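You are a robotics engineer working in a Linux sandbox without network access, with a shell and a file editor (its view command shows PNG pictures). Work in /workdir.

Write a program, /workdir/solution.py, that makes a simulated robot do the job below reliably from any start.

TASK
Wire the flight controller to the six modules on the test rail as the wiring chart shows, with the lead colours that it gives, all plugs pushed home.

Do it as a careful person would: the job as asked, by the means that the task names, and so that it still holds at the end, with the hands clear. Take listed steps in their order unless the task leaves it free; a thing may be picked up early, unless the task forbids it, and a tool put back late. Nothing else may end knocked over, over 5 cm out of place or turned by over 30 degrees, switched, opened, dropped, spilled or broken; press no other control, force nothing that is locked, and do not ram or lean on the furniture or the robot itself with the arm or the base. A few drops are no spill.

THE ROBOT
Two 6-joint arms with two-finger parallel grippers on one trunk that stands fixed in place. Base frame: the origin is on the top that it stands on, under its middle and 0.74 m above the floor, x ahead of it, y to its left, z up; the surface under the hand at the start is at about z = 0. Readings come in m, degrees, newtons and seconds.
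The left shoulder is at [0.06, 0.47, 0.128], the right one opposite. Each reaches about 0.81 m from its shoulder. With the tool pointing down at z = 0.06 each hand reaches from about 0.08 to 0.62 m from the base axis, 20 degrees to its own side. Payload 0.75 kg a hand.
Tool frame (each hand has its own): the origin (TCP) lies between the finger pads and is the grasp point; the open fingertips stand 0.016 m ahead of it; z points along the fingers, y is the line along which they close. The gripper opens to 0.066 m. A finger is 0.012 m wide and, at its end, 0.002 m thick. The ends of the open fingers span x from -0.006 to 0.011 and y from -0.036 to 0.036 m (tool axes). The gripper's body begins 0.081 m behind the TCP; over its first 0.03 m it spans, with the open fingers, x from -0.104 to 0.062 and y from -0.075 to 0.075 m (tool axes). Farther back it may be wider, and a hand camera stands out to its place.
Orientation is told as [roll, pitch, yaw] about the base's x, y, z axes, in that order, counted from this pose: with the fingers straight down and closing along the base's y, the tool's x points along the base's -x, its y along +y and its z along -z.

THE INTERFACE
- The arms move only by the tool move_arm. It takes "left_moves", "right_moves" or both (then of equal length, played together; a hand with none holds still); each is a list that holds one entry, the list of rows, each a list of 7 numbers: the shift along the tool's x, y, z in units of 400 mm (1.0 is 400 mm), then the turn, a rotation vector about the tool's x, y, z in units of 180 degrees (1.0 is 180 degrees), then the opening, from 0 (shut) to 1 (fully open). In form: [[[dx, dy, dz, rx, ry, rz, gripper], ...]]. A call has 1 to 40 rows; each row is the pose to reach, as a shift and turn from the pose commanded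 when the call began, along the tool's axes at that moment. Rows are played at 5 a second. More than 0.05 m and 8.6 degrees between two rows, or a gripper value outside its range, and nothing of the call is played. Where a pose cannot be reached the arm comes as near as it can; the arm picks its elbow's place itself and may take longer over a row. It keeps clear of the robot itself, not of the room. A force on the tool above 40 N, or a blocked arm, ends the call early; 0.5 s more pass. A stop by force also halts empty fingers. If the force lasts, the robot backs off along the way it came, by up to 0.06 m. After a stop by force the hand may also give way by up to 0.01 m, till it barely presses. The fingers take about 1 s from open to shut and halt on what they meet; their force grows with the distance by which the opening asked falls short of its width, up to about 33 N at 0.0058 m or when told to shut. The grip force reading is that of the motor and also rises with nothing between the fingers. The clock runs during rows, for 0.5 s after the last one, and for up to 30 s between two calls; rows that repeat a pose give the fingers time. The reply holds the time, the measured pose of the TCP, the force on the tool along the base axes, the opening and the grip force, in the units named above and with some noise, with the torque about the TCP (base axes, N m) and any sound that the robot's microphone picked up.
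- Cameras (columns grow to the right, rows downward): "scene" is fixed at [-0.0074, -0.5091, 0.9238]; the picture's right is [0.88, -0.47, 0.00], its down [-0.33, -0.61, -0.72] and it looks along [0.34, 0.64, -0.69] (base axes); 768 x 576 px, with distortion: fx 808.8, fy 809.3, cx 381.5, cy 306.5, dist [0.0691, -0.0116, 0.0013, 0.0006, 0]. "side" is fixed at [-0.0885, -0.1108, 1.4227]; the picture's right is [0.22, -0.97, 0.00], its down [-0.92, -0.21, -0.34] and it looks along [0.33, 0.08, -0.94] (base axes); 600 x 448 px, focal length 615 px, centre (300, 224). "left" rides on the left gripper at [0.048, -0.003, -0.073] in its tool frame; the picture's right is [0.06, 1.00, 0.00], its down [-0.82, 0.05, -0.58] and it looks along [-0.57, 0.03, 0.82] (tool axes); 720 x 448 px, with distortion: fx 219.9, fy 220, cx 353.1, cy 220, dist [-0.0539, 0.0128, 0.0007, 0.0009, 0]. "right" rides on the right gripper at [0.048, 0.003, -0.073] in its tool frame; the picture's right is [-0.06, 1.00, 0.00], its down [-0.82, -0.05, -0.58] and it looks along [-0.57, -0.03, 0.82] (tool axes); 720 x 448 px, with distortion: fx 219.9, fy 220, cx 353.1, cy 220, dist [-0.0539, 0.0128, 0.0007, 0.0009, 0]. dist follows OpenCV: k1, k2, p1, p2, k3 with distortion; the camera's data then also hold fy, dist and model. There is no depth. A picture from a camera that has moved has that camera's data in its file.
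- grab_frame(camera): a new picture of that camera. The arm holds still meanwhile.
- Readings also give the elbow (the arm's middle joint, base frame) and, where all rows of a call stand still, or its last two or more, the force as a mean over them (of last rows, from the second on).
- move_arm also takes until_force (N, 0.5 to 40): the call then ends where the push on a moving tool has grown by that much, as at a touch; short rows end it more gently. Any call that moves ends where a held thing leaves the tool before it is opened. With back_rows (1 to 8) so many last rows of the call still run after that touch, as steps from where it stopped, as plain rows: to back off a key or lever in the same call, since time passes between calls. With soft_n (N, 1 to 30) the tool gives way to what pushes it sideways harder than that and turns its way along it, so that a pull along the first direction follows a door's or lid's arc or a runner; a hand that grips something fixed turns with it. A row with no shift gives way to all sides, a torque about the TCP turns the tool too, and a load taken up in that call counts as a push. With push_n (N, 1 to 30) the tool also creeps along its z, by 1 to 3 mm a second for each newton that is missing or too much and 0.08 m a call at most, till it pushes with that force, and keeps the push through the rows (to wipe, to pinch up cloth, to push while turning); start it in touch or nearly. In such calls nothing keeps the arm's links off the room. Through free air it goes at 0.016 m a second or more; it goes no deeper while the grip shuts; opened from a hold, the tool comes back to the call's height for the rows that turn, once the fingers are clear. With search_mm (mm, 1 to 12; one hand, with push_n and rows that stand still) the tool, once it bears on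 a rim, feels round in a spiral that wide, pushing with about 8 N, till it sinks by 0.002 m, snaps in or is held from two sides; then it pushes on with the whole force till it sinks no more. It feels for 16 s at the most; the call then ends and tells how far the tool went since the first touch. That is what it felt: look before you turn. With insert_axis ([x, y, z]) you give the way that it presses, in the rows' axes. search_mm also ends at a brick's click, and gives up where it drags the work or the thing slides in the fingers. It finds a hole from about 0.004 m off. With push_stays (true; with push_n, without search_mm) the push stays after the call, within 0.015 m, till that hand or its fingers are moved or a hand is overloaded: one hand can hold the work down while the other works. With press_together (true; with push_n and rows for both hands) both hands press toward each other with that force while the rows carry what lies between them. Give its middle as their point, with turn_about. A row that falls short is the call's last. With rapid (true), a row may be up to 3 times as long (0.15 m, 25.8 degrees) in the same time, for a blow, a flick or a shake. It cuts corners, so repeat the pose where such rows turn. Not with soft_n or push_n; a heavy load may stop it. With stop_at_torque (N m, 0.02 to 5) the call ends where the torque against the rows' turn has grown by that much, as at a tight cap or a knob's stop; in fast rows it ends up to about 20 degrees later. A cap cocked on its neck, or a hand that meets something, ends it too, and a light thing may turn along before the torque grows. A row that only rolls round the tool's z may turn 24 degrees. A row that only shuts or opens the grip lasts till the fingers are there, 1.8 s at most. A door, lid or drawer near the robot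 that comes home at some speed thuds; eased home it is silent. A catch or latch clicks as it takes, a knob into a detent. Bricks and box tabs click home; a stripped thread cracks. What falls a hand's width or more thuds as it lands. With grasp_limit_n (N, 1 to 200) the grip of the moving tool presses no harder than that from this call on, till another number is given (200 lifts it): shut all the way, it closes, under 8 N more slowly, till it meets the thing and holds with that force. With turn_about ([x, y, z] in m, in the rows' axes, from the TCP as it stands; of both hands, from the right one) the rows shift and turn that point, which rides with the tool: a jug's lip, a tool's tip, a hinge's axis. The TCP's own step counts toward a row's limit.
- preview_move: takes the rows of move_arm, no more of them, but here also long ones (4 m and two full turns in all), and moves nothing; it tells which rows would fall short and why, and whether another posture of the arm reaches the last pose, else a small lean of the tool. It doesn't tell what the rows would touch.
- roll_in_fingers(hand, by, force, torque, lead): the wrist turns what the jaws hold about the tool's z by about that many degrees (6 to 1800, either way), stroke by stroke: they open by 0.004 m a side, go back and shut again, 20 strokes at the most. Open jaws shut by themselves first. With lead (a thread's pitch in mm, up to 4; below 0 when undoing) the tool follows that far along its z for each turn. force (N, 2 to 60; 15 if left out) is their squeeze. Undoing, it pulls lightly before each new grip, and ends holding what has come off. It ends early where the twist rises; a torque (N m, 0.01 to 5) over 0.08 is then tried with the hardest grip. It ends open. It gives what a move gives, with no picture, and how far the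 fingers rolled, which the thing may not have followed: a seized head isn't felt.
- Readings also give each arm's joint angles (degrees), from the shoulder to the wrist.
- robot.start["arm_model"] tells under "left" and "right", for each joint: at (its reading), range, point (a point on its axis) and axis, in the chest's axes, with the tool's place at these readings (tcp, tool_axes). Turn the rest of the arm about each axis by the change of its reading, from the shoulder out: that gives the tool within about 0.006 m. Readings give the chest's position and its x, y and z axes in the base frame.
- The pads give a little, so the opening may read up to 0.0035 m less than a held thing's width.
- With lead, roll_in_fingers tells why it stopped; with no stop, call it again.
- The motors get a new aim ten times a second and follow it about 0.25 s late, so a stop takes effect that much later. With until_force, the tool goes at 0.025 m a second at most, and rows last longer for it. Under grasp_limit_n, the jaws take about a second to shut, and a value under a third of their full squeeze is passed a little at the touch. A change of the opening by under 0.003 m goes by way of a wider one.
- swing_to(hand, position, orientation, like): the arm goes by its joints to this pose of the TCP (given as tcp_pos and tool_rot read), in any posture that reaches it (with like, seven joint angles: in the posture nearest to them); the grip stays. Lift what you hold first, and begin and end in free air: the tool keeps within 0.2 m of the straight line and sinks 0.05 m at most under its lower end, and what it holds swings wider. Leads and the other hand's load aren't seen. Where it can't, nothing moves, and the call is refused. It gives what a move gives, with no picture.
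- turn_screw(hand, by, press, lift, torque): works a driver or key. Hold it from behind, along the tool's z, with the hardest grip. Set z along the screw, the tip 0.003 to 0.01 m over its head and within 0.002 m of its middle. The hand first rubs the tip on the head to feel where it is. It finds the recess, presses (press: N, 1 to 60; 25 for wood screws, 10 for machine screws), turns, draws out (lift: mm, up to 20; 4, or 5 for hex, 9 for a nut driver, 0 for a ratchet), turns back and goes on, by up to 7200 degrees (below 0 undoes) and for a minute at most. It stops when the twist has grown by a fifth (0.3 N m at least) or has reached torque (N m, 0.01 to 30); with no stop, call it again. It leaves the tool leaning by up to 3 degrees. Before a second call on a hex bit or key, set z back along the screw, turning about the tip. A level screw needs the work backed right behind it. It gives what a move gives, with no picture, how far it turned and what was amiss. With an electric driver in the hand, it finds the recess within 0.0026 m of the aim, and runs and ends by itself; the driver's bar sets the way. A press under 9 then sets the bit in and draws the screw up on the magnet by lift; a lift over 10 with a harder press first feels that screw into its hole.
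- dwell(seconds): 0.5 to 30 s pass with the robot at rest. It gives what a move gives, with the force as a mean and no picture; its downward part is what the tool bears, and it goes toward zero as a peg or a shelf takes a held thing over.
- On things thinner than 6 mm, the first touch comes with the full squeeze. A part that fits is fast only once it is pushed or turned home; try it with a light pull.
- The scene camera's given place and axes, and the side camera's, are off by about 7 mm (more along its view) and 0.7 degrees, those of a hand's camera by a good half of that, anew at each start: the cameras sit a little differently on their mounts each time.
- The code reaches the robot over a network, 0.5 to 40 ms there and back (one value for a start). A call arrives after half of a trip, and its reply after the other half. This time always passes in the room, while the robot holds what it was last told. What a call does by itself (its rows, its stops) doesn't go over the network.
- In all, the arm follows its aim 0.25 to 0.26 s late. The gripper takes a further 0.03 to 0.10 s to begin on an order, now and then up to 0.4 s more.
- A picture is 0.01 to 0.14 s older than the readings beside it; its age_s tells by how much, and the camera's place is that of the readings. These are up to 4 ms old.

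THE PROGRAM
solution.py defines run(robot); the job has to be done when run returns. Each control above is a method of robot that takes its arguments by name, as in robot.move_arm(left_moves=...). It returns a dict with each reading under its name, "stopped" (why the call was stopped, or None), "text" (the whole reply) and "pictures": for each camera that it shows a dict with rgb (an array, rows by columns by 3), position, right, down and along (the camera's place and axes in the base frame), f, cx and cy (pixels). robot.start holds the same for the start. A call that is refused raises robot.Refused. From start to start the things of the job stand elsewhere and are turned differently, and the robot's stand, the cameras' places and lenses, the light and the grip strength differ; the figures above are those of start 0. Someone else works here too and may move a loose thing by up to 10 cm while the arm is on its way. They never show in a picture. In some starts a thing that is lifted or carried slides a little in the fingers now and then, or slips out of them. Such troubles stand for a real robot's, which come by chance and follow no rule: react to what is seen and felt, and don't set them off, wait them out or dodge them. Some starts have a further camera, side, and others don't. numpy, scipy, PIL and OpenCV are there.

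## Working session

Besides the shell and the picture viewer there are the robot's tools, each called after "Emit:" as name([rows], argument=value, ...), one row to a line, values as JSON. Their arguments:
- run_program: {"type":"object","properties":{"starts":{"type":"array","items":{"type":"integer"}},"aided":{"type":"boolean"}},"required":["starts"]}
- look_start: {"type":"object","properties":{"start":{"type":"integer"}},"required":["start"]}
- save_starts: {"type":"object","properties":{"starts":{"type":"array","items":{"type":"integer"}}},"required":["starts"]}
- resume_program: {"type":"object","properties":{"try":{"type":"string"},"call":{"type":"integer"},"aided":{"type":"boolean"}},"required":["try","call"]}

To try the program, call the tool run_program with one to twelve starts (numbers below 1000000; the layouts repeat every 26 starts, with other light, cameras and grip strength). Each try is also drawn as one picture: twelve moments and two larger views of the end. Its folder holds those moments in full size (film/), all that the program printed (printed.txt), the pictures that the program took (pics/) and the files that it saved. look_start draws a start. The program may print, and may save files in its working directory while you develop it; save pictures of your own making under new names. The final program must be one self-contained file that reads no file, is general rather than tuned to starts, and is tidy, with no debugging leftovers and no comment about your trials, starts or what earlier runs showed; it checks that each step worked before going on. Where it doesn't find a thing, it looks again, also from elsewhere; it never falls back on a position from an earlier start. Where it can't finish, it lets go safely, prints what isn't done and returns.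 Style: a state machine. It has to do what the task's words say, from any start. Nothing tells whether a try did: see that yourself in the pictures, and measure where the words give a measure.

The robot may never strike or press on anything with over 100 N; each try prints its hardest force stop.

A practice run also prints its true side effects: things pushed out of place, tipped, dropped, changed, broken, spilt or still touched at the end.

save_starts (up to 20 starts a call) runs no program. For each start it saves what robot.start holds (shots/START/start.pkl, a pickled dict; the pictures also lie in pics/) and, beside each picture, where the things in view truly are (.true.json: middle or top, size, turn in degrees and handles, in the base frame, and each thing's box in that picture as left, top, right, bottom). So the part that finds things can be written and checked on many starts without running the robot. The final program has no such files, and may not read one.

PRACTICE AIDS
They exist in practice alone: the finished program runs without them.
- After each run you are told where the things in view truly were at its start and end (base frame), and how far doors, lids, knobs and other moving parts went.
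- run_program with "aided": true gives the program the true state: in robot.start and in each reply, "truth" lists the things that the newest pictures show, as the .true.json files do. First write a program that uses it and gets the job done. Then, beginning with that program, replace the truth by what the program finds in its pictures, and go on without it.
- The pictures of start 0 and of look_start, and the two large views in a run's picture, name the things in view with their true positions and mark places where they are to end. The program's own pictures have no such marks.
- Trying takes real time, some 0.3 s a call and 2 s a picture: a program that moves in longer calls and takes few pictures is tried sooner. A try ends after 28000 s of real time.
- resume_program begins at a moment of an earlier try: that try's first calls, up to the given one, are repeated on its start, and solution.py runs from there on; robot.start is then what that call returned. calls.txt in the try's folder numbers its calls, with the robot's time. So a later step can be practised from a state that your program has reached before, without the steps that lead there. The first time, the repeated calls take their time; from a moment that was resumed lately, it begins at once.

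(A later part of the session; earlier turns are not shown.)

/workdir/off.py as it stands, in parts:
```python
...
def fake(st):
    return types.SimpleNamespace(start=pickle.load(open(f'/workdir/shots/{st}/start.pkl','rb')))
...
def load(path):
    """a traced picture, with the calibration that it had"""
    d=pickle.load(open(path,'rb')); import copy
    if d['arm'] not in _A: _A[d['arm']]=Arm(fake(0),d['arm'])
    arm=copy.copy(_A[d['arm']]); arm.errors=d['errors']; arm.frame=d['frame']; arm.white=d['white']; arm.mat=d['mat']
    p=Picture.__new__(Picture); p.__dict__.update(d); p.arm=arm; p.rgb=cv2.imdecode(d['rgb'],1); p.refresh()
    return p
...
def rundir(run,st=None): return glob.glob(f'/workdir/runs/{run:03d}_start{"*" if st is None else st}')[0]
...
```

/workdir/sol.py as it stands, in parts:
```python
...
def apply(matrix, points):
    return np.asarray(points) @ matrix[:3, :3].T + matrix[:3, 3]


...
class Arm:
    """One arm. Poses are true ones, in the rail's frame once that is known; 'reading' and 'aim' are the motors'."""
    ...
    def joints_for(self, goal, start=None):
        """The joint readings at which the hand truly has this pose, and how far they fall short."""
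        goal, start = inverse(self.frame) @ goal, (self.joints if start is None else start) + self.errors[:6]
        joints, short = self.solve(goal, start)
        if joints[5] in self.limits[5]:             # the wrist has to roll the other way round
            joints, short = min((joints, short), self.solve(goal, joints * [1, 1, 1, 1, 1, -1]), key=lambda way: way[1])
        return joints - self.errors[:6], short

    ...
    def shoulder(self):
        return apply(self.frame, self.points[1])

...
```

```bash
cd /workdir && cat > tmp/v1.py <<'EOF'
from off import *
out=pickle.load(open(rundir(25)+'/prev.pkl','rb')); arm=Arm(fake(0),'left')
import collections
T=collections.defaultdict(list); why=Counter()
for b,z,tilt,rel,gs,t in out:
    m=re.search(r'row (\d+): ([^;]*);',t)
    if not m: T[b,z,tilt].append(f'{rel}: -' if 'every' in t else t[:40]); continue
    k=int(m[1])-1; g=gs[k]; j=np.degrees(arm.joints_for(g)[0]); why[m[2]]+=1
    r=np.linalg.norm(g[:2,3]-arm.shoulder[:2]) if not isinstance(b,tuple) else g[0,3]
    T[b,z,tilt].append(f'{rel}: {r*100:.0f}{m[2][8:9]} e{j[2]:.0f} w{np.linalg.norm(apply(g,arm.wrist)[:2]-arm.shoulder[:2])*100:.0f}')
for k,v in T.items(): print(k,' | '.join(v))
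print(why, arm.wrist, arm.points.round(3))
EOF
./py tmp/v1.py
```

```text
(-45, 0.017, -25) 0: 11w e151 w19 | 45: 14w e149 w21 | 90: 17w e152 w19 | 125: 19w e158 w16 | -45: 14w e149 w21 | -90: 17w e152 w19
(-45, 0.017, 0) 0: 13w e161 w13 | 45: 17w e154 w17 | 90: 17w e154 w17 | 125: 17w e154 w17 | -45: 16w e156 w16 | -90: 17w e154 w17
(-45, 0.017, 14) 0: 19w e160 w14 | 45: 18w e158 w15 | 90: 17w e154 w18 | 125: 16w e151 w19 | -45: 17w e160 w14 | -90: 17w e154 w18
(-45, 0.017, 20) 0: 20w e162 w13 | 45: 19w e159 w15 | 90: 17w e153 w18 | 125: 15w e150 w20 | -45: 18w e161 w14 | -90: 17w e153 w18
(-45, 0.017, 30) 0: 20w e169 w10 | 45: 20w e161 w15 | 90: 17w e151 w20 | 125: 14w e148 w21 | -45: 19w e162 w14 | -90: 17w e151 w20
(-45, 0.06, -25) 0: 12w e146 w20 | 45: 14w e145 w21 | 90: 16w e150 w18 | 125: 17w e157 w14 | -45: 14w e145 w21 | -90: 16w e150 w18
(-45, 0.06, 0) 0: 12w e157 w12 | 45: 15w e153 w15 | 90: 16w e151 w16 | 125: 15w e153 w15 | -45: 15w e153 w15 | -90: 16w e151 w16
(-45, 0.06, 14) 0: 12w e164 w7 | 45: 16w e156 w13 | 90: 16w e151 w17 | 125: 15w e148 w18 | -45: 15w e158 w12 | -90: 16w e151 w17
(-45, 0.06, 20) 0: 13w e166 w6 | 45: 16w e159 w12 | 90: 16w e150 w17 | 125: 15w e146 w20 | -45: 16w e159 w12 | -90: 16w e150 w17
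(-45, 0.06, 30) 0: 15w e169 w5 | 45: 17w e160 w12 | 90: 16w e149 w19 | 125: 14w e145 w21 | -45: 17w e160 w12 | -90: 16w e150 w19
(-45, 0.25, 0) 0: - | 45: - | 90: - | 125: - | -45: - | -90: -
(-80, 0.017, -25) 0: 10w e153 w18 | 45: 14w e149 w21 | 90: 17w e152 w19 | 125: 18w e160 w15 | -45: 14w e149 w21 | -90: 17w e152 w19
(-80, 0.017, 0) 0: 12w e163 w12 | 45: 16w e156 w16 | 90: 16w e156 w16 | 125: 16w e156 w16 | -45: 16w e156 w16 | -90: 16w e156 w16
(-80, 0.017, 14) 0: 18w e161 w13 | 45: 16w e162 w13 | 90: 17w e154 w18 | 125: 15w e153 w18 | -45: 17w e160 w14 | -90: 16w e155 w17
(-80, 0.017, 20) 0: 18w e165 w11 | 45: 18w e161 w14 | 90: 17w e153 w18 | 125: 15w e150 w20 | -45: 18w e161 w14 | -90: 17w e153 w18
(-80, 0.017, 30) 0: 19w e170 w9 | 45: 18w e164 w13 | 90: 17w e151 w20 | 125: 15w e146 w22 | -45: 19w e162 w14 | -90: 17w e151 w20
(-80, 0.06, -25) 0: 11w e148 w19 | 45: 13w e147 w20 | 90: 15w e152 w17 | 125: 16w e158 w13 | -45: 14w e145 w21 | -90: 16w e150 w18
(-80, 0.06, 0) 0: 11w e158 w11 | 45: 14w e154 w14 | 90: 15w e153 w15 | 125: 15w e153 w15 | -45: 15w e153 w15 | -90: 15w e153 w15
(-80, 0.06, 14) 0: 12w e164 w7 | 45: 15w e158 w12 | 90: 15w e152 w16 | 125: 15w e148 w18 | -45: 16w e156 w13 | -90: 15w e152 w16
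(-80, 0.06, 20) 0: 13w e166 w6 | 45: 15w e160 w11 | 90: 15w e152 w16 | 125: 15w e146 w20 | -45: 16w e159 w12 | -90: 15w e152 w16
(-80, 0.06, 30) 0: 15w e169 w5 | 45: 16w e162 w11 | 90: 16w e149 w19 | 125: 14w e145 w21 | -45: 17w e160 w12 | -90: 15w e151 w18
(-80, 0.25, 0) 0: - | 45: - | 90: - | 125: - | -45: - | -90: -
(('y', 0.0), 0.017, 0) 0: 8w e87 w47 | -45: 9w e87 w47 | -90: 10w e86 w47 | -135: 9w e87 w47 | 45: 9w e87 w47
(('y', 0.0), 0.017, 20) 0: 11w e87 w47 | -45: 10w e101 w42 | -90: 10w e106 w40 | -135: 8w e100 w43 | 45: 10w e72 w52
(('y', 0.0), 0.25, 0) 0: - | -45: - | -90: - | -135: - | 45: -
(('y', 0.0), 0.25, 20) 0: 3w e50 w48 | -45: 2w e69 w43 | -90: - | -135: - | 45: 26a e19 w54
(('y', 0.08), 0.017, 0) 0: 6w e109 w39 | -45: 6w e109 w39 | -90: 3w e108 w39 | -135: 9w e108 w39 | 45: -
(('y', 0.08), 0.017, 20) 0: 7w e108 w39 | -45: 6w e120 w35 | -90: - | -135: - | 45: 8w e96 w44
(('y', 0.08), 0.25, 0) 0: - | -45: - | -90: - | -135: - | 45: -
(('y', 0.08), 0.25, 20) 0: - | -45: - | -90: - | -135: - | 45: -
(('y', 0.16), 0.017, 0) 0: - | -45: - | -90: - | -135: - | 45: -
(('y', 0.16), 0.017, 20) 0: - | -45: - | -90: - | -135: - | 45: -
(('y', 0.16), 0.25, 0) 0: - | -45: - | -90: - | -135: - | 45: -
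(('y', 0.16), 0.25, 20) 0: - | -45: - | -90: - | -135: - | 45: -
Counter({"the arm would meet the robot's body": 139, 'joint 5 at its end (1 is at the shoulder)': 1}) [-0.00010258 -0.00000207 -0.19971304] [[0.06  0.47  0.08 ]
 [0.06  0.47  0.128]
 [0.03  0.481 0.432]
 [0.214 0.416 0.476]
 [0.306 0.383 0.498]
 [0.305 0.384 0.394]]
```

```bash
cd /workdir; ls; ls src; wc -l src/*; cat build.py
```

```text
ba.py
build.py
dev.py
geo.py
kin.py
lib0.py
mont.py
off.py
pics
py
runs
sfm.py
shots
sol.py
solution.py
src
start0
sv.py
t1.py
t2.py
t3.py
t4.py
t5.py
t6.py
t7.py
tl.py
tmp
00_head.py
10_geometry.py
20_picture.py
30_arm.py
40_calibrate.py
50_rail.py
55_colour.py
60_plugs.py
62_cables.py
65_chart.py
70_survey.py
75_grasps.py
77_planner.py
80_job.py
   60 src/00_head.py
   65 src/10_geometry.py
   82 src/20_picture.py
  213 src/30_arm.py
   94 src/40_calibrate.py
  119 src/50_rail.py
   49 src/55_colour.py
  179 src/60_plugs.py
  171 src/62_cables.py
   89 src/65_chart.py
   49 src/70_survey.py
   80 src/75_grasps.py
  286 src/77_planner.py
  330 src/80_job.py
 1866 total
"""build.py [final | lib | extra files...]"""
import sys, glob, re
args=sys.argv[1:]
src=''.join(open(f).read() for f in sorted(glob.glob('/workdir/src/*.py')))
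open('/workdir/sol.py','w').write(src+open('/workdir/dev.py').read())
if args==['final']:
    open('/workdir/solution.py','w').write(''.join(l for l in src.splitlines(True) if not l.rstrip().endswith('#dev')))
elif args!=['lib']:
    open('/workdir/solution.py','w').write(src+open('/workdir/dev.py').read()+''.join('\n\n'+open(f).read() for f in args))
```

```bash
cd /workdir; cat src/00_head* src/10_geometry* src/20_picture* src/30_arm*
```

```text
"""Wire the flight controller to the six modules on the test rail, as the wiring chart shows."""
import functools
import itertools
from collections import Counter, namedtuple

import cv2
import numpy as np
from scipy.optimize import least_squares, linear_sum_assignment
from scipy.sparse import coo_matrix
from scipy.sparse.csgraph import connected_components
from scipy.spatial.distance import cdist
from scipy.spatial.transform import Rotation

# The robot (m, s, radians).
FINGERS_DOWN = np.diag([-1.0, 1.0, -1.0])
FULL_OPENING = 0.066
ROW_TIME, ROW_TURN, MOST_LAG = 0.2, np.radians(7), 0.06
EASY_STRETCH, MOST_STRETCH, HAND_RANGE = 0.92, 0.965, 0.585
TRUNK_RADIUS, FOOT_RADIUS = 0.045, 0.075
FINGER_END = np.array([0.003, 0.0, 0.016])          # middle of the fingers' ends, tool axes
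FINGER_OUTLINE = np.array([[-0.010, -0.0002, -0.058], [-0.0025, -0.0002, 0.0163], [0.0085, -0.0002, 0.0165],
                           [0.0085, 0.002, 0.0165], [0.017, 0.028, -0.030], [0.019, 0.07, -0.040]])
JOINT_LEAD = np.radians([[-0.2, -0.9, -0.45, -0.15, -0.3, -0.2], [0.2, 0.2, 0.45, 0.35, 0.2, 0.2]])
LEAD_RANGE = np.radians([0.4, 1.2, 0.8, 0.8, 0.6, 0.5])
ERROR_SPREAD = np.array([1e-5] + [0.035] * 5 + [0.007] * 3 + [0.004] * 2 + [0.008])

# The rail, in its own frame: x = 0 is its face, y = 0 the controller's middle, z = 0 the bench.
PORT_Y = 0.029 * (2.5 - np.arange(6))
MODULE_Y = np.array([0.245, 0.190, 0.135, -0.135, -0.190, -0.245])
SOCKET_Y = np.r_[PORT_Y, MODULE_Y]
SOCKET_Z = 0.021
SOCKET_RIM, SOCKET_MOUTH = np.array([0.0128, 0.0074]), np.array([0.0110, 0.0056])

# A plug, in its own frame: x toward its tip from the middle of its body, y along its width.
BODY_HALF, TIP = np.array([0.010, 0.007, 0.005]), 0.017
CABLE_RADIUS, CABLE_LENGTH, CABLE_STEP, CABLE_STEPS = 0.00175, 0.34, 0.005, 68
PLAN_STEP, PLAN_Z = 0.001, 0.004

# Paints as they look in white light, and how far (degrees) their hue may stray.
PAINTS = {"red": ((180, 35, 35), 11), "orange": ((235, 115, 38), 11), "yellow": ((205, 168, 25), 13),
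          "green": ((50, 140, 68), 22), "blue": ((48, 100, 200), 20), "purple": ((78, 44, 150), 18)}
CONTROLLER_PAINT = (40, 95, 72)
LEADS = ("white", "yellow", "orange", "red", "green", "blue")
LYING_SPREAD = (0.01, 0.01, 0.0005, 0.05, 0.05, 0.4)
LOOSE_SPREAD = (0.005, 0.005, 0.003, 0.3, 0.2, 0.2)
SEATED_SPREAD = (0.004, 0.001, 0.0007, 0.02, 0.03, 0.03)
HELD_SPREAD = (0.003, 0.0004, 0.003, 0.015, 0.2, 0.015)
RAIL_DEPTH, RAIL_END = 0.048, 0.285
BENCH_DEPTH, BENCH_END = 0.43, 0.325
RAIL_BOXES = [((-0.007, -RAIL_END, -0.01), (RAIL_DEPTH + 0.007, RAIL_END, 0.007)),
              ((0.0, -0.267, 0.0), (RAIL_DEPTH, 0.267, 0.046)),
              ((0.008, -0.262, 0.0), (RAIL_DEPTH, 0.262, 0.058)),
              ((0.018, 0.115, 0.0), (RAIL_DEPTH, 0.155, 0.085)), ((0.018, -0.155, 0.0), (RAIL_DEPTH, -0.115, 0.085))]

# Handling.
TILTS = (0, 10, 20, 30)
PLUG_OPENING, CABLE_OPENING, PINCH_Z = 0.024, 0.016, -0.0003
CABLE_SQUEEZE, FULL_SQUEEZE = 12, 200
MOST_HOISTS, MOST_SETBACKS, MOST_STEPS = 4, 10, 70
MAP_CORNER, MAP_STEP, MAP_SHAPE = np.array([0.14, 0.48]), 0.004, (170, 240)


# --------------------------------------------------------------------------- geometry

def pose(rotation=np.eye(3), place=(0, 0, 0)):
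    matrix = np.eye(4)
    matrix[:3, :3], matrix[:3, 3] = rotation, place
    return matrix


def turn(vector):
    return cv2.Rodrigues(np.asarray(vector, float))[0]


def turn_vector(rotation):
    return Rotation.from_matrix(rotation).as_rotvec()


def euler(roll, pitch, yaw):
    return Rotation.from_euler("xyz", [roll, pitch, yaw], degrees=True).as_matrix()


def inverse(matrix):
    return pose(matrix[:3, :3].T, -matrix[:3, :3].T @ matrix[:3, 3])


def apply(matrix, points):
    return np.asarray(points) @ matrix[:3, :3].T + matrix[:3, 3]


def shifted(matrix, shift):
    return pose(place=shift) @ matrix


def difference(goal, present):
    """Shift and turn from one pose to another, along the fixed axes."""
    return np.r_[goal[:3, 3] - present[:3, 3], turn_vector(goal[:3, :3] @ present[:3, :3].T)]


def nudged(matrix, step):
    return pose(turn(step[3:]) @ matrix[:3, :3], matrix[:3, 3] + step[:3])


def hand_pose(place, tilt=0.0, yaw=0.0):
    """The fingers point down, leaning forward by tilt, turned about the vertical by yaw (degrees)."""
    return pose(euler(0, -tilt, yaw) @ FINGERS_DOWN, place)


def wrapped(degrees):
    return (degrees + 180.0) % 360.0 - 180.0


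def bearing(vectors):
    """The direction of vectors on the bench, in degrees."""
    return np.degrees(np.arctan2(vectors[..., 1], vectors[..., 0]))


def towards(degrees):
    return np.stack([np.cos(np.radians(degrees)), np.sin(np.radians(degrees))], -1)


def vertex(before, at, after):
    """Where the parabola through three samples has its top, from the middle one."""
    bend = before - 2 * at + after
    return float(np.clip(0.5 * (before - after) / bend, -1, 1)) if bend < 0 else 0.0


# --------------------------------------------------------------------------- pictures

class Picture:
    """A hand camera's picture. Its pose follows the arm's calibration and is told in the arm's frame."""

    def __init__(self, arm, data):
        self.arm, self.rgb = arm, np.ascontiguousarray(data["rgb"])
        self.focal = np.array([data["f"], data.get("fy", data["f"])])
        self.centre = np.array([data["cx"], data["cy"]]) - 0.5
        self.dist = np.array(data.get("dist", np.zeros(5)), float)
        u, _, v = np.linalg.svd(np.stack([data["right"], data["down"], data["along"]], 1))
        self.read_pose = pose(u @ v, data["position"])
        self.read_tool, self.joints, self.opening = arm.reading, arm.joints, arm.opening
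        self.features = self.layers = None
        self.refresh()

    def pose_with(self, errors):
        return self.arm.bend(self.joints, errors[:6]) @ self.read_pose @ pose(turn(errors[6:9]), errors[9:12])

    def refresh(self):
        self.pose = self.arm.frame @ self.pose_with(self.arm.errors)
        self.tool = self.arm.frame @ self.arm.bend(self.joints, self.arm.errors[:6]) @ self.read_tool
        self.clear = self.clear_of_fingers(0.0)
        self.clear_inside = self.clear_of_fingers(0.0012)

    def pixels(self, seen):
        """Pixels of points that are given in the camera's own axes."""
        depth = np.maximum(seen[..., 2], 1e-4)
        x, y = np.clip(seen[..., 0] / depth, -4, 4), np.clip(seen[..., 1] / depth, -4, 4)
        k1, k2, p1, p2, k3 = self.dist
        r2 = x * x + y * y
        gain = 1 + r2 * (k1 + r2 * (k2 + r2 * k3))
        return self.centre + self.focal * np.stack([x * gain + 2 * p1 * x * y + p2 * (r2 + 2 * x * x),
                                                    y * gain + p1 * (r2 + 2 * y * y) + 2 * p2 * x * y], -1)

    def project(self, points):
        return self.pixels(apply(inverse(self.pose), points))

    def rays(self, pixels):
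        """Unit directions through pixels, in the camera's own axes."""
        lens = np.array([[self.focal[0], 0, self.centre[0]], [0, self.focal[1], self.centre[1]], [0, 0, 1]])
        flat = cv2.undistortPointsIter(np.asarray(pixels, float).reshape(-1, 1, 2), lens, self.dist,
                                       None, None, (3, 30, 1e-9))[:, 0]
        rays = np.c_[flat, np.ones(len(flat))]
        return rays / np.linalg.norm(rays, axis=1)[:, None]

    def shows(self, point):
        """Whether a point lies within the picture."""
        seen = apply(inverse(self.pose), point)
        pixel = self.pixels(seen)
        return bool(seen[2] > 0.02 and (pixel > 0).all() and (pixel < self.rgb.shape[1::-1]).all())

    def clear_of_fingers(self, pad):
        """1 where the gripper doesn't hide the room; with a pad, also what lies between its fingers."""
        height, width = self.rgb.shape[:2]
        clear = np.ones((height, width), np.float32)
        for side in (1, -1):
            corners = (FINGER_OUTLINE + [0, self.opening / 2 + pad, 0]) * [1, side, 1]
            outline = np.concatenate([np.linspace(a, b, 8) for a, b in zip(corners, corners[1:])])
            line = self.project(apply(self.tool, outline))
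            edge = width if side > 0 else -1
            line = np.r_[[[line[0, 0], height]], line, [[edge, line[-1, 1]], [edge, height]]]
            cv2.fillPoly(clear, [np.round(line * 8).astype(np.int32)], 0, shift=3)
        return clear

    def sample(self, layer, points):
        """A layer of the picture, read where a grid of points falls; 0 outside it."""
        return read_at(layer, self.project(points))


def read_at(layer, pixels):
    """A layer's values at a list or a grid of pixels; 0 outside it."""
    pixels = np.asarray(pixels, np.float32)
    return cv2.remap(layer, pixels[..., 0], pixels[..., 1], cv2.INTER_LINEAR).reshape(pixels.shape[:-1] + layer.shape[2:])


def grid(origin, across, down, columns, rows):
    """Points of a plane, one for each pixel of a flat view of it."""
    return (np.asarray(origin) + np.arange(columns)[None, :, None] * np.asarray(across)
            + np.arange(rows)[:, None, None] * np.asarray(down))


# --------------------------------------------------------------------------- the arm

class Arm:
    """One arm. Poses are true ones, in the rail's frame once that is known; 'reading' and 'aim' are the motors'."""

    def __init__(self, robot, name):
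        self.robot, self.name = robot, name
        model = robot.start["arm_model"][name]
        chest = np.array(robot.start["chest position"])
        self.used = [j for j, axis in enumerate(model["axis"]) if np.any(axis)]
        self.axes = np.array(model["axis"])[self.used]
        self.axes /= np.linalg.norm(self.axes, axis=1)[:, None]
        self.points = np.array(model["point"])[self.used] + chest
        self.zero = np.radians(model["at"])[self.used]
        self.limits = np.radians(model["range"])[self.used]
        u, _, v = np.linalg.svd(np.array(model["tool_axes"]).T)
        self.tool_at_zero = pose(u @ v, np.array(model["tcp"]) + chest)
        self.wrist = apply(inverse(self.tool_at_zero), self.points[4])
        self.length = np.linalg.norm(self.points[[2, 4]] - self.points[[1, 2]], axis=1).sum()
        self.errors, self.heard = np.zeros(12), ""
        self.frame = np.eye(4)
        self.read(robot.start)
        self.aim, self.aim_known, self.grip = self.reading, False, min(1.0, self.opening / FULL_OPENING)
        self.lead, self.way = JOINT_LEAD.copy(), np.zeros(6, int)
        self.survey, self.room, self.white, self.mat = [], None, None, None

    # -- kinematics

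    def chain(self, joints):
        """The tool's pose and its Jacobian."""
        link, lines = np.eye(4), []
        for axis, point, angle in zip(self.axes, self.points, joints - self.zero):
            lines.append((link[:3, :3] @ axis, apply(link, point)))
            rotation = turn(axis * angle)
            link = link @ pose(rotation, point - rotation @ point)
        tool = link @ self.tool_at_zero
        axes, points = np.array(lines).transpose(1, 0, 2)
        return tool, np.c_[np.cross(axes, tool[:3, 3] - points), axes].T

    def bend(self, joints, offsets):
        """What offsets of the joints do to the hand."""
        return self.chain(joints + offsets)[0] @ inverse(self.chain(joints)[0])

    def solve(self, goal, joints):
        """Joint angles for a pose, and how far (m) they fall short of it."""
        weight = np.array([1, 1, 1, 0.2, 0.2, 0.2])
        for _ in range(40):
            tool, jacobian = self.chain(joints)
            miss, jacobian = weight * difference(goal, tool), weight[:, None] * jacobian
            if np.linalg.norm(miss) < 1e-6:
                break
            step = np.linalg.solve(jacobian.T @ jacobian + 1e-5 * np.eye(6), jacobian.T @ miss)
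            joints = np.clip(joints + step / max(1, np.abs(step).max() / 0.3), *self.limits.T)
        return joints, np.linalg.norm(miss)

    def joints_for(self, goal, start=None):
        """The joint readings at which the hand truly has this pose, and how far they fall short."""
        goal, start = inverse(self.frame) @ goal, (self.joints if start is None else start) + self.errors[:6]
        joints, short = self.solve(goal, start)
        if joints[5] in self.limits[5]:             # the wrist has to roll the other way round
            joints, short = min((joints, short), self.solve(goal, joints * [1, 1, 1, 1, 1, -1]), key=lambda way: way[1])
        return joints - self.errors[:6], short

    def stretch(self, goal):
        """The share of its length that the arm needs for a pose."""
        return np.linalg.norm(apply(goal, self.wrist) - self.shoulder) / self.length

    def reaches(self, *goals):
        """Whether the hand can go through these poses, one after the other, without unwinding its wrist between them."""
        joints = None
        for goal in goals:
            if self.stretch(goal) > MOST_STRETCH:
                return False
            before, (joints, short) = joints, self.joints_for(goal, joints)
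            if short > 1e-4 or np.minimum(joints - self.limits[:, 0], self.limits[:, 1] - joints).min() < np.radians(3):
                return False
            if before is not None and abs(joints[5] - before[5]) > np.pi:
                return False
        return True

    def leaned(self, goal):
        """A pose in free air, its fingers leaned outward as far as the arm's length asks."""
        axis = np.cross(goal[:3, 3] - self.shoulder, (0, 0, 1))
        trials = [pose(turn(axis / np.linalg.norm(axis) * angle) @ goal[:3, :3], goal[:3, 3]) for angle in np.radians(range(0, 41, 5))]
        return next((trial for trial in trials if self.stretch(trial) < EASY_STRETCH), trials[-1])

    @property
    def shoulder(self):
        return apply(self.frame, self.points[1])

    @property
    def tool(self):
        return self.frame @ self.bend(self.joints, self.errors[:6]) @ self.reading

    # -- talking to the robot

    def read(self, reply):
        name = self.name
        self.reading = pose(euler(*reply[name + "_tool_rot"]) @ FINGERS_DOWN, reply[name + "_tcp_pos"])
        self.angles = list(reply[name + "_joint angles"])
        self.joints = self.solve(self.reading, np.radians(self.angles)[self.used])[0]
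        self.opening, self.squeeze = reply[name + "_opening"], reply[name + "_grip_force"]
        self.force = np.array(reply[name + "_contact_force"])
        self.stopped, self.text = reply["stopped"], reply["text"]
        self.heard += "".join(line for line in self.text.splitlines() if line.startswith("heard"))

    def look(self):
        picture = Picture(self, self.robot.grab_frame(camera=self.name)["pictures"][self.name])
        trace("picture", picture)  #dev
        return picture

    def has_heard(self, sound):
        """Whether this sound came since it was last asked for."""
        heard, self.heard = sound in self.heard, self.heard.replace(sound, "")
        return heard

    def renew_aim(self):
        """At the start, and after a stop or a push, the robot holds an aim that it doesn't tell: give it a new one."""
        self.aim, self.aim_known = self.reading, False
        angles = Rotation.from_matrix(self.aim[:3, :3] @ FINGERS_DOWN).as_euler("xyz", degrees=True)
        try:
            self.read(self.robot.swing_to(hand=self.name, position=self.aim[:3, 3].tolist(), orientation=angles.tolist(), like=self.angles))
        except self.robot.Refused:
            trace("note", "REFUSED swing", __import__("sys").exc_info()[1])  #dev
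            return
        trace("move", self, 0, {"swing": 1})  #dev
        self.aim_known = not self.stopped

    def play(self, aims, grip=None, speed=0.2, rest=0, **options):
        """Lead the motors' aim through these poses. False if the call was stopped."""
        self.grip = self.grip if grip is None else grip
        path, last = [], self.aim
        for aim in aims:
            step = difference(aim, last)
            count = max(np.linalg.norm(step[:3]) / (speed * ROW_TIME), np.linalg.norm(step[3:]) / ROW_TURN, 1)
            count = int(np.ceil(count - 1e-6))
            path += [nudged(last, step * (k + 1) / count) for k in range(count)]
            last = aim
        path += path[-1:] * rest
        for first in range(0, len(path), 40):
            part = [inverse(self.aim) @ aim for aim in path[first:first + 40]]
            rows = [np.r_[row[:3, 3] / 0.4, turn_vector(row[:3, :3]) / np.pi, self.grip].tolist() for row in part]
            self.read(self.robot.move_arm(**{self.name + "_moves": [rows]}, **options))
            self.aim = path[first + len(rows) - 1]
            trace("move", self, len(rows), options)  #dev
            if self.stopped or "push_n" in options or np.linalg.norm((self.aim - self.reading)[:3, 3]) > MOST_LAG:
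                self.renew_aim()
                return False
        return True

    # -- moving against the joints' friction

    def note_leads(self, before, learning):
        """Each joint trails its aim by a lead that depends on the way it moves; keep those up to date."""
        lead, went = self.solve(self.aim, self.joints)[0] - self.joints, self.joints - before
        trace("lead", self, lead, went)  #dev
        for j in np.flatnonzero(np.abs(went) > np.radians(0.04)):
            self.way[j] = way = int(went[j] > 0)
            if learning[j]:
                change = 0.7 * (lead[j] - self.lead[way, j])
                self.lead[:, j] += np.where(np.arange(2) == way, change, 0.5 * change)
        self.lead = np.clip(self.lead, JOINT_LEAD - LEAD_RANGE, JOINT_LEAD + LEAD_RANGE)

    def move(self, *goals, **options):
        """Go through true poses; the hand ends some millimetres off."""
        if not self.aim_known:
            self.renew_aim()
        aims, joints = [], self.joints
        for goal in goals:
            before, joints = joints, self.joints_for(goal, joints)[0]
            way = np.clip((joints - before) / np.radians(0.5), -1, 1)
            aim = self.chain(joints + self.lead.mean(0) + 0.4 * way * (self.lead[1] - self.lead[0]))[0]
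            if abs(joints[5] - before[5]) > np.radians(120):
                aims.append(pose(self.chain((before + joints) / 2)[0][:3, :3], (aim + [self.aim, *aims][-1])[:3, 3] / 2))
            aims.append(aim)
        if not self.play(aims, **options):
            return False
        self.note_leads(before, np.abs(joints - before) > np.radians(1.5))
        return True

    def creep(self, goal, slack=0.0008, free=True, **options):
        """One short step to a true pose, through free air or not. A joint turns back only if it is off by more than the slack."""
        before, wanted = self.joints, self.joints_for(goal)[0]
        lever = np.maximum(np.linalg.norm(self.chain(before)[1][:3], axis=0), 0.06)
        way, every = (wanted > before).astype(int), np.arange(6)
        moving = np.abs(wanted - before) * lever > np.where(way == self.way, 0.00015, slack)
        aimed = np.where(moving, wanted + self.lead[way, every], self.solve(self.aim, before)[0])
        if not self.play([self.chain(aimed)[0]], **{"speed": 0.025, **options}):
            return False
        moving &= free
        stuck = moving & (np.abs(self.joints - before) < np.radians(0.04))
        self.lead[way, every] += stuck * (2 * way - 1) * np.minimum(np.abs(wanted - before), 0.1 * (self.lead[1] - self.lead[0]))
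        self.note_leads(before, moving)
        return True

    def miss(self, goal):
        return difference(goal, self.tool)

    def settle(self, goal, within=0.001, tries=4, **options):
        """Creep till the hand is that near to a true pose."""
        for _ in range(tries):
            if np.linalg.norm(self.miss(goal)[:3]) < within or not self.creep(goal, **options):
                break
        return np.linalg.norm(self.miss(goal)[:3]) < within

    def ease(self):
        """Stay, but stop pressing on what the hand touches."""
        return self.play([self.chain(self.joints + self.lead.mean(0))[0]])

    def fingers(self, opening, rest=2, squeeze=FULL_SQUEEZE):
        return self.play([self.aim], grip=opening / FULL_OPENING, rest=rest, grasp_limit_n=squeeze)
```

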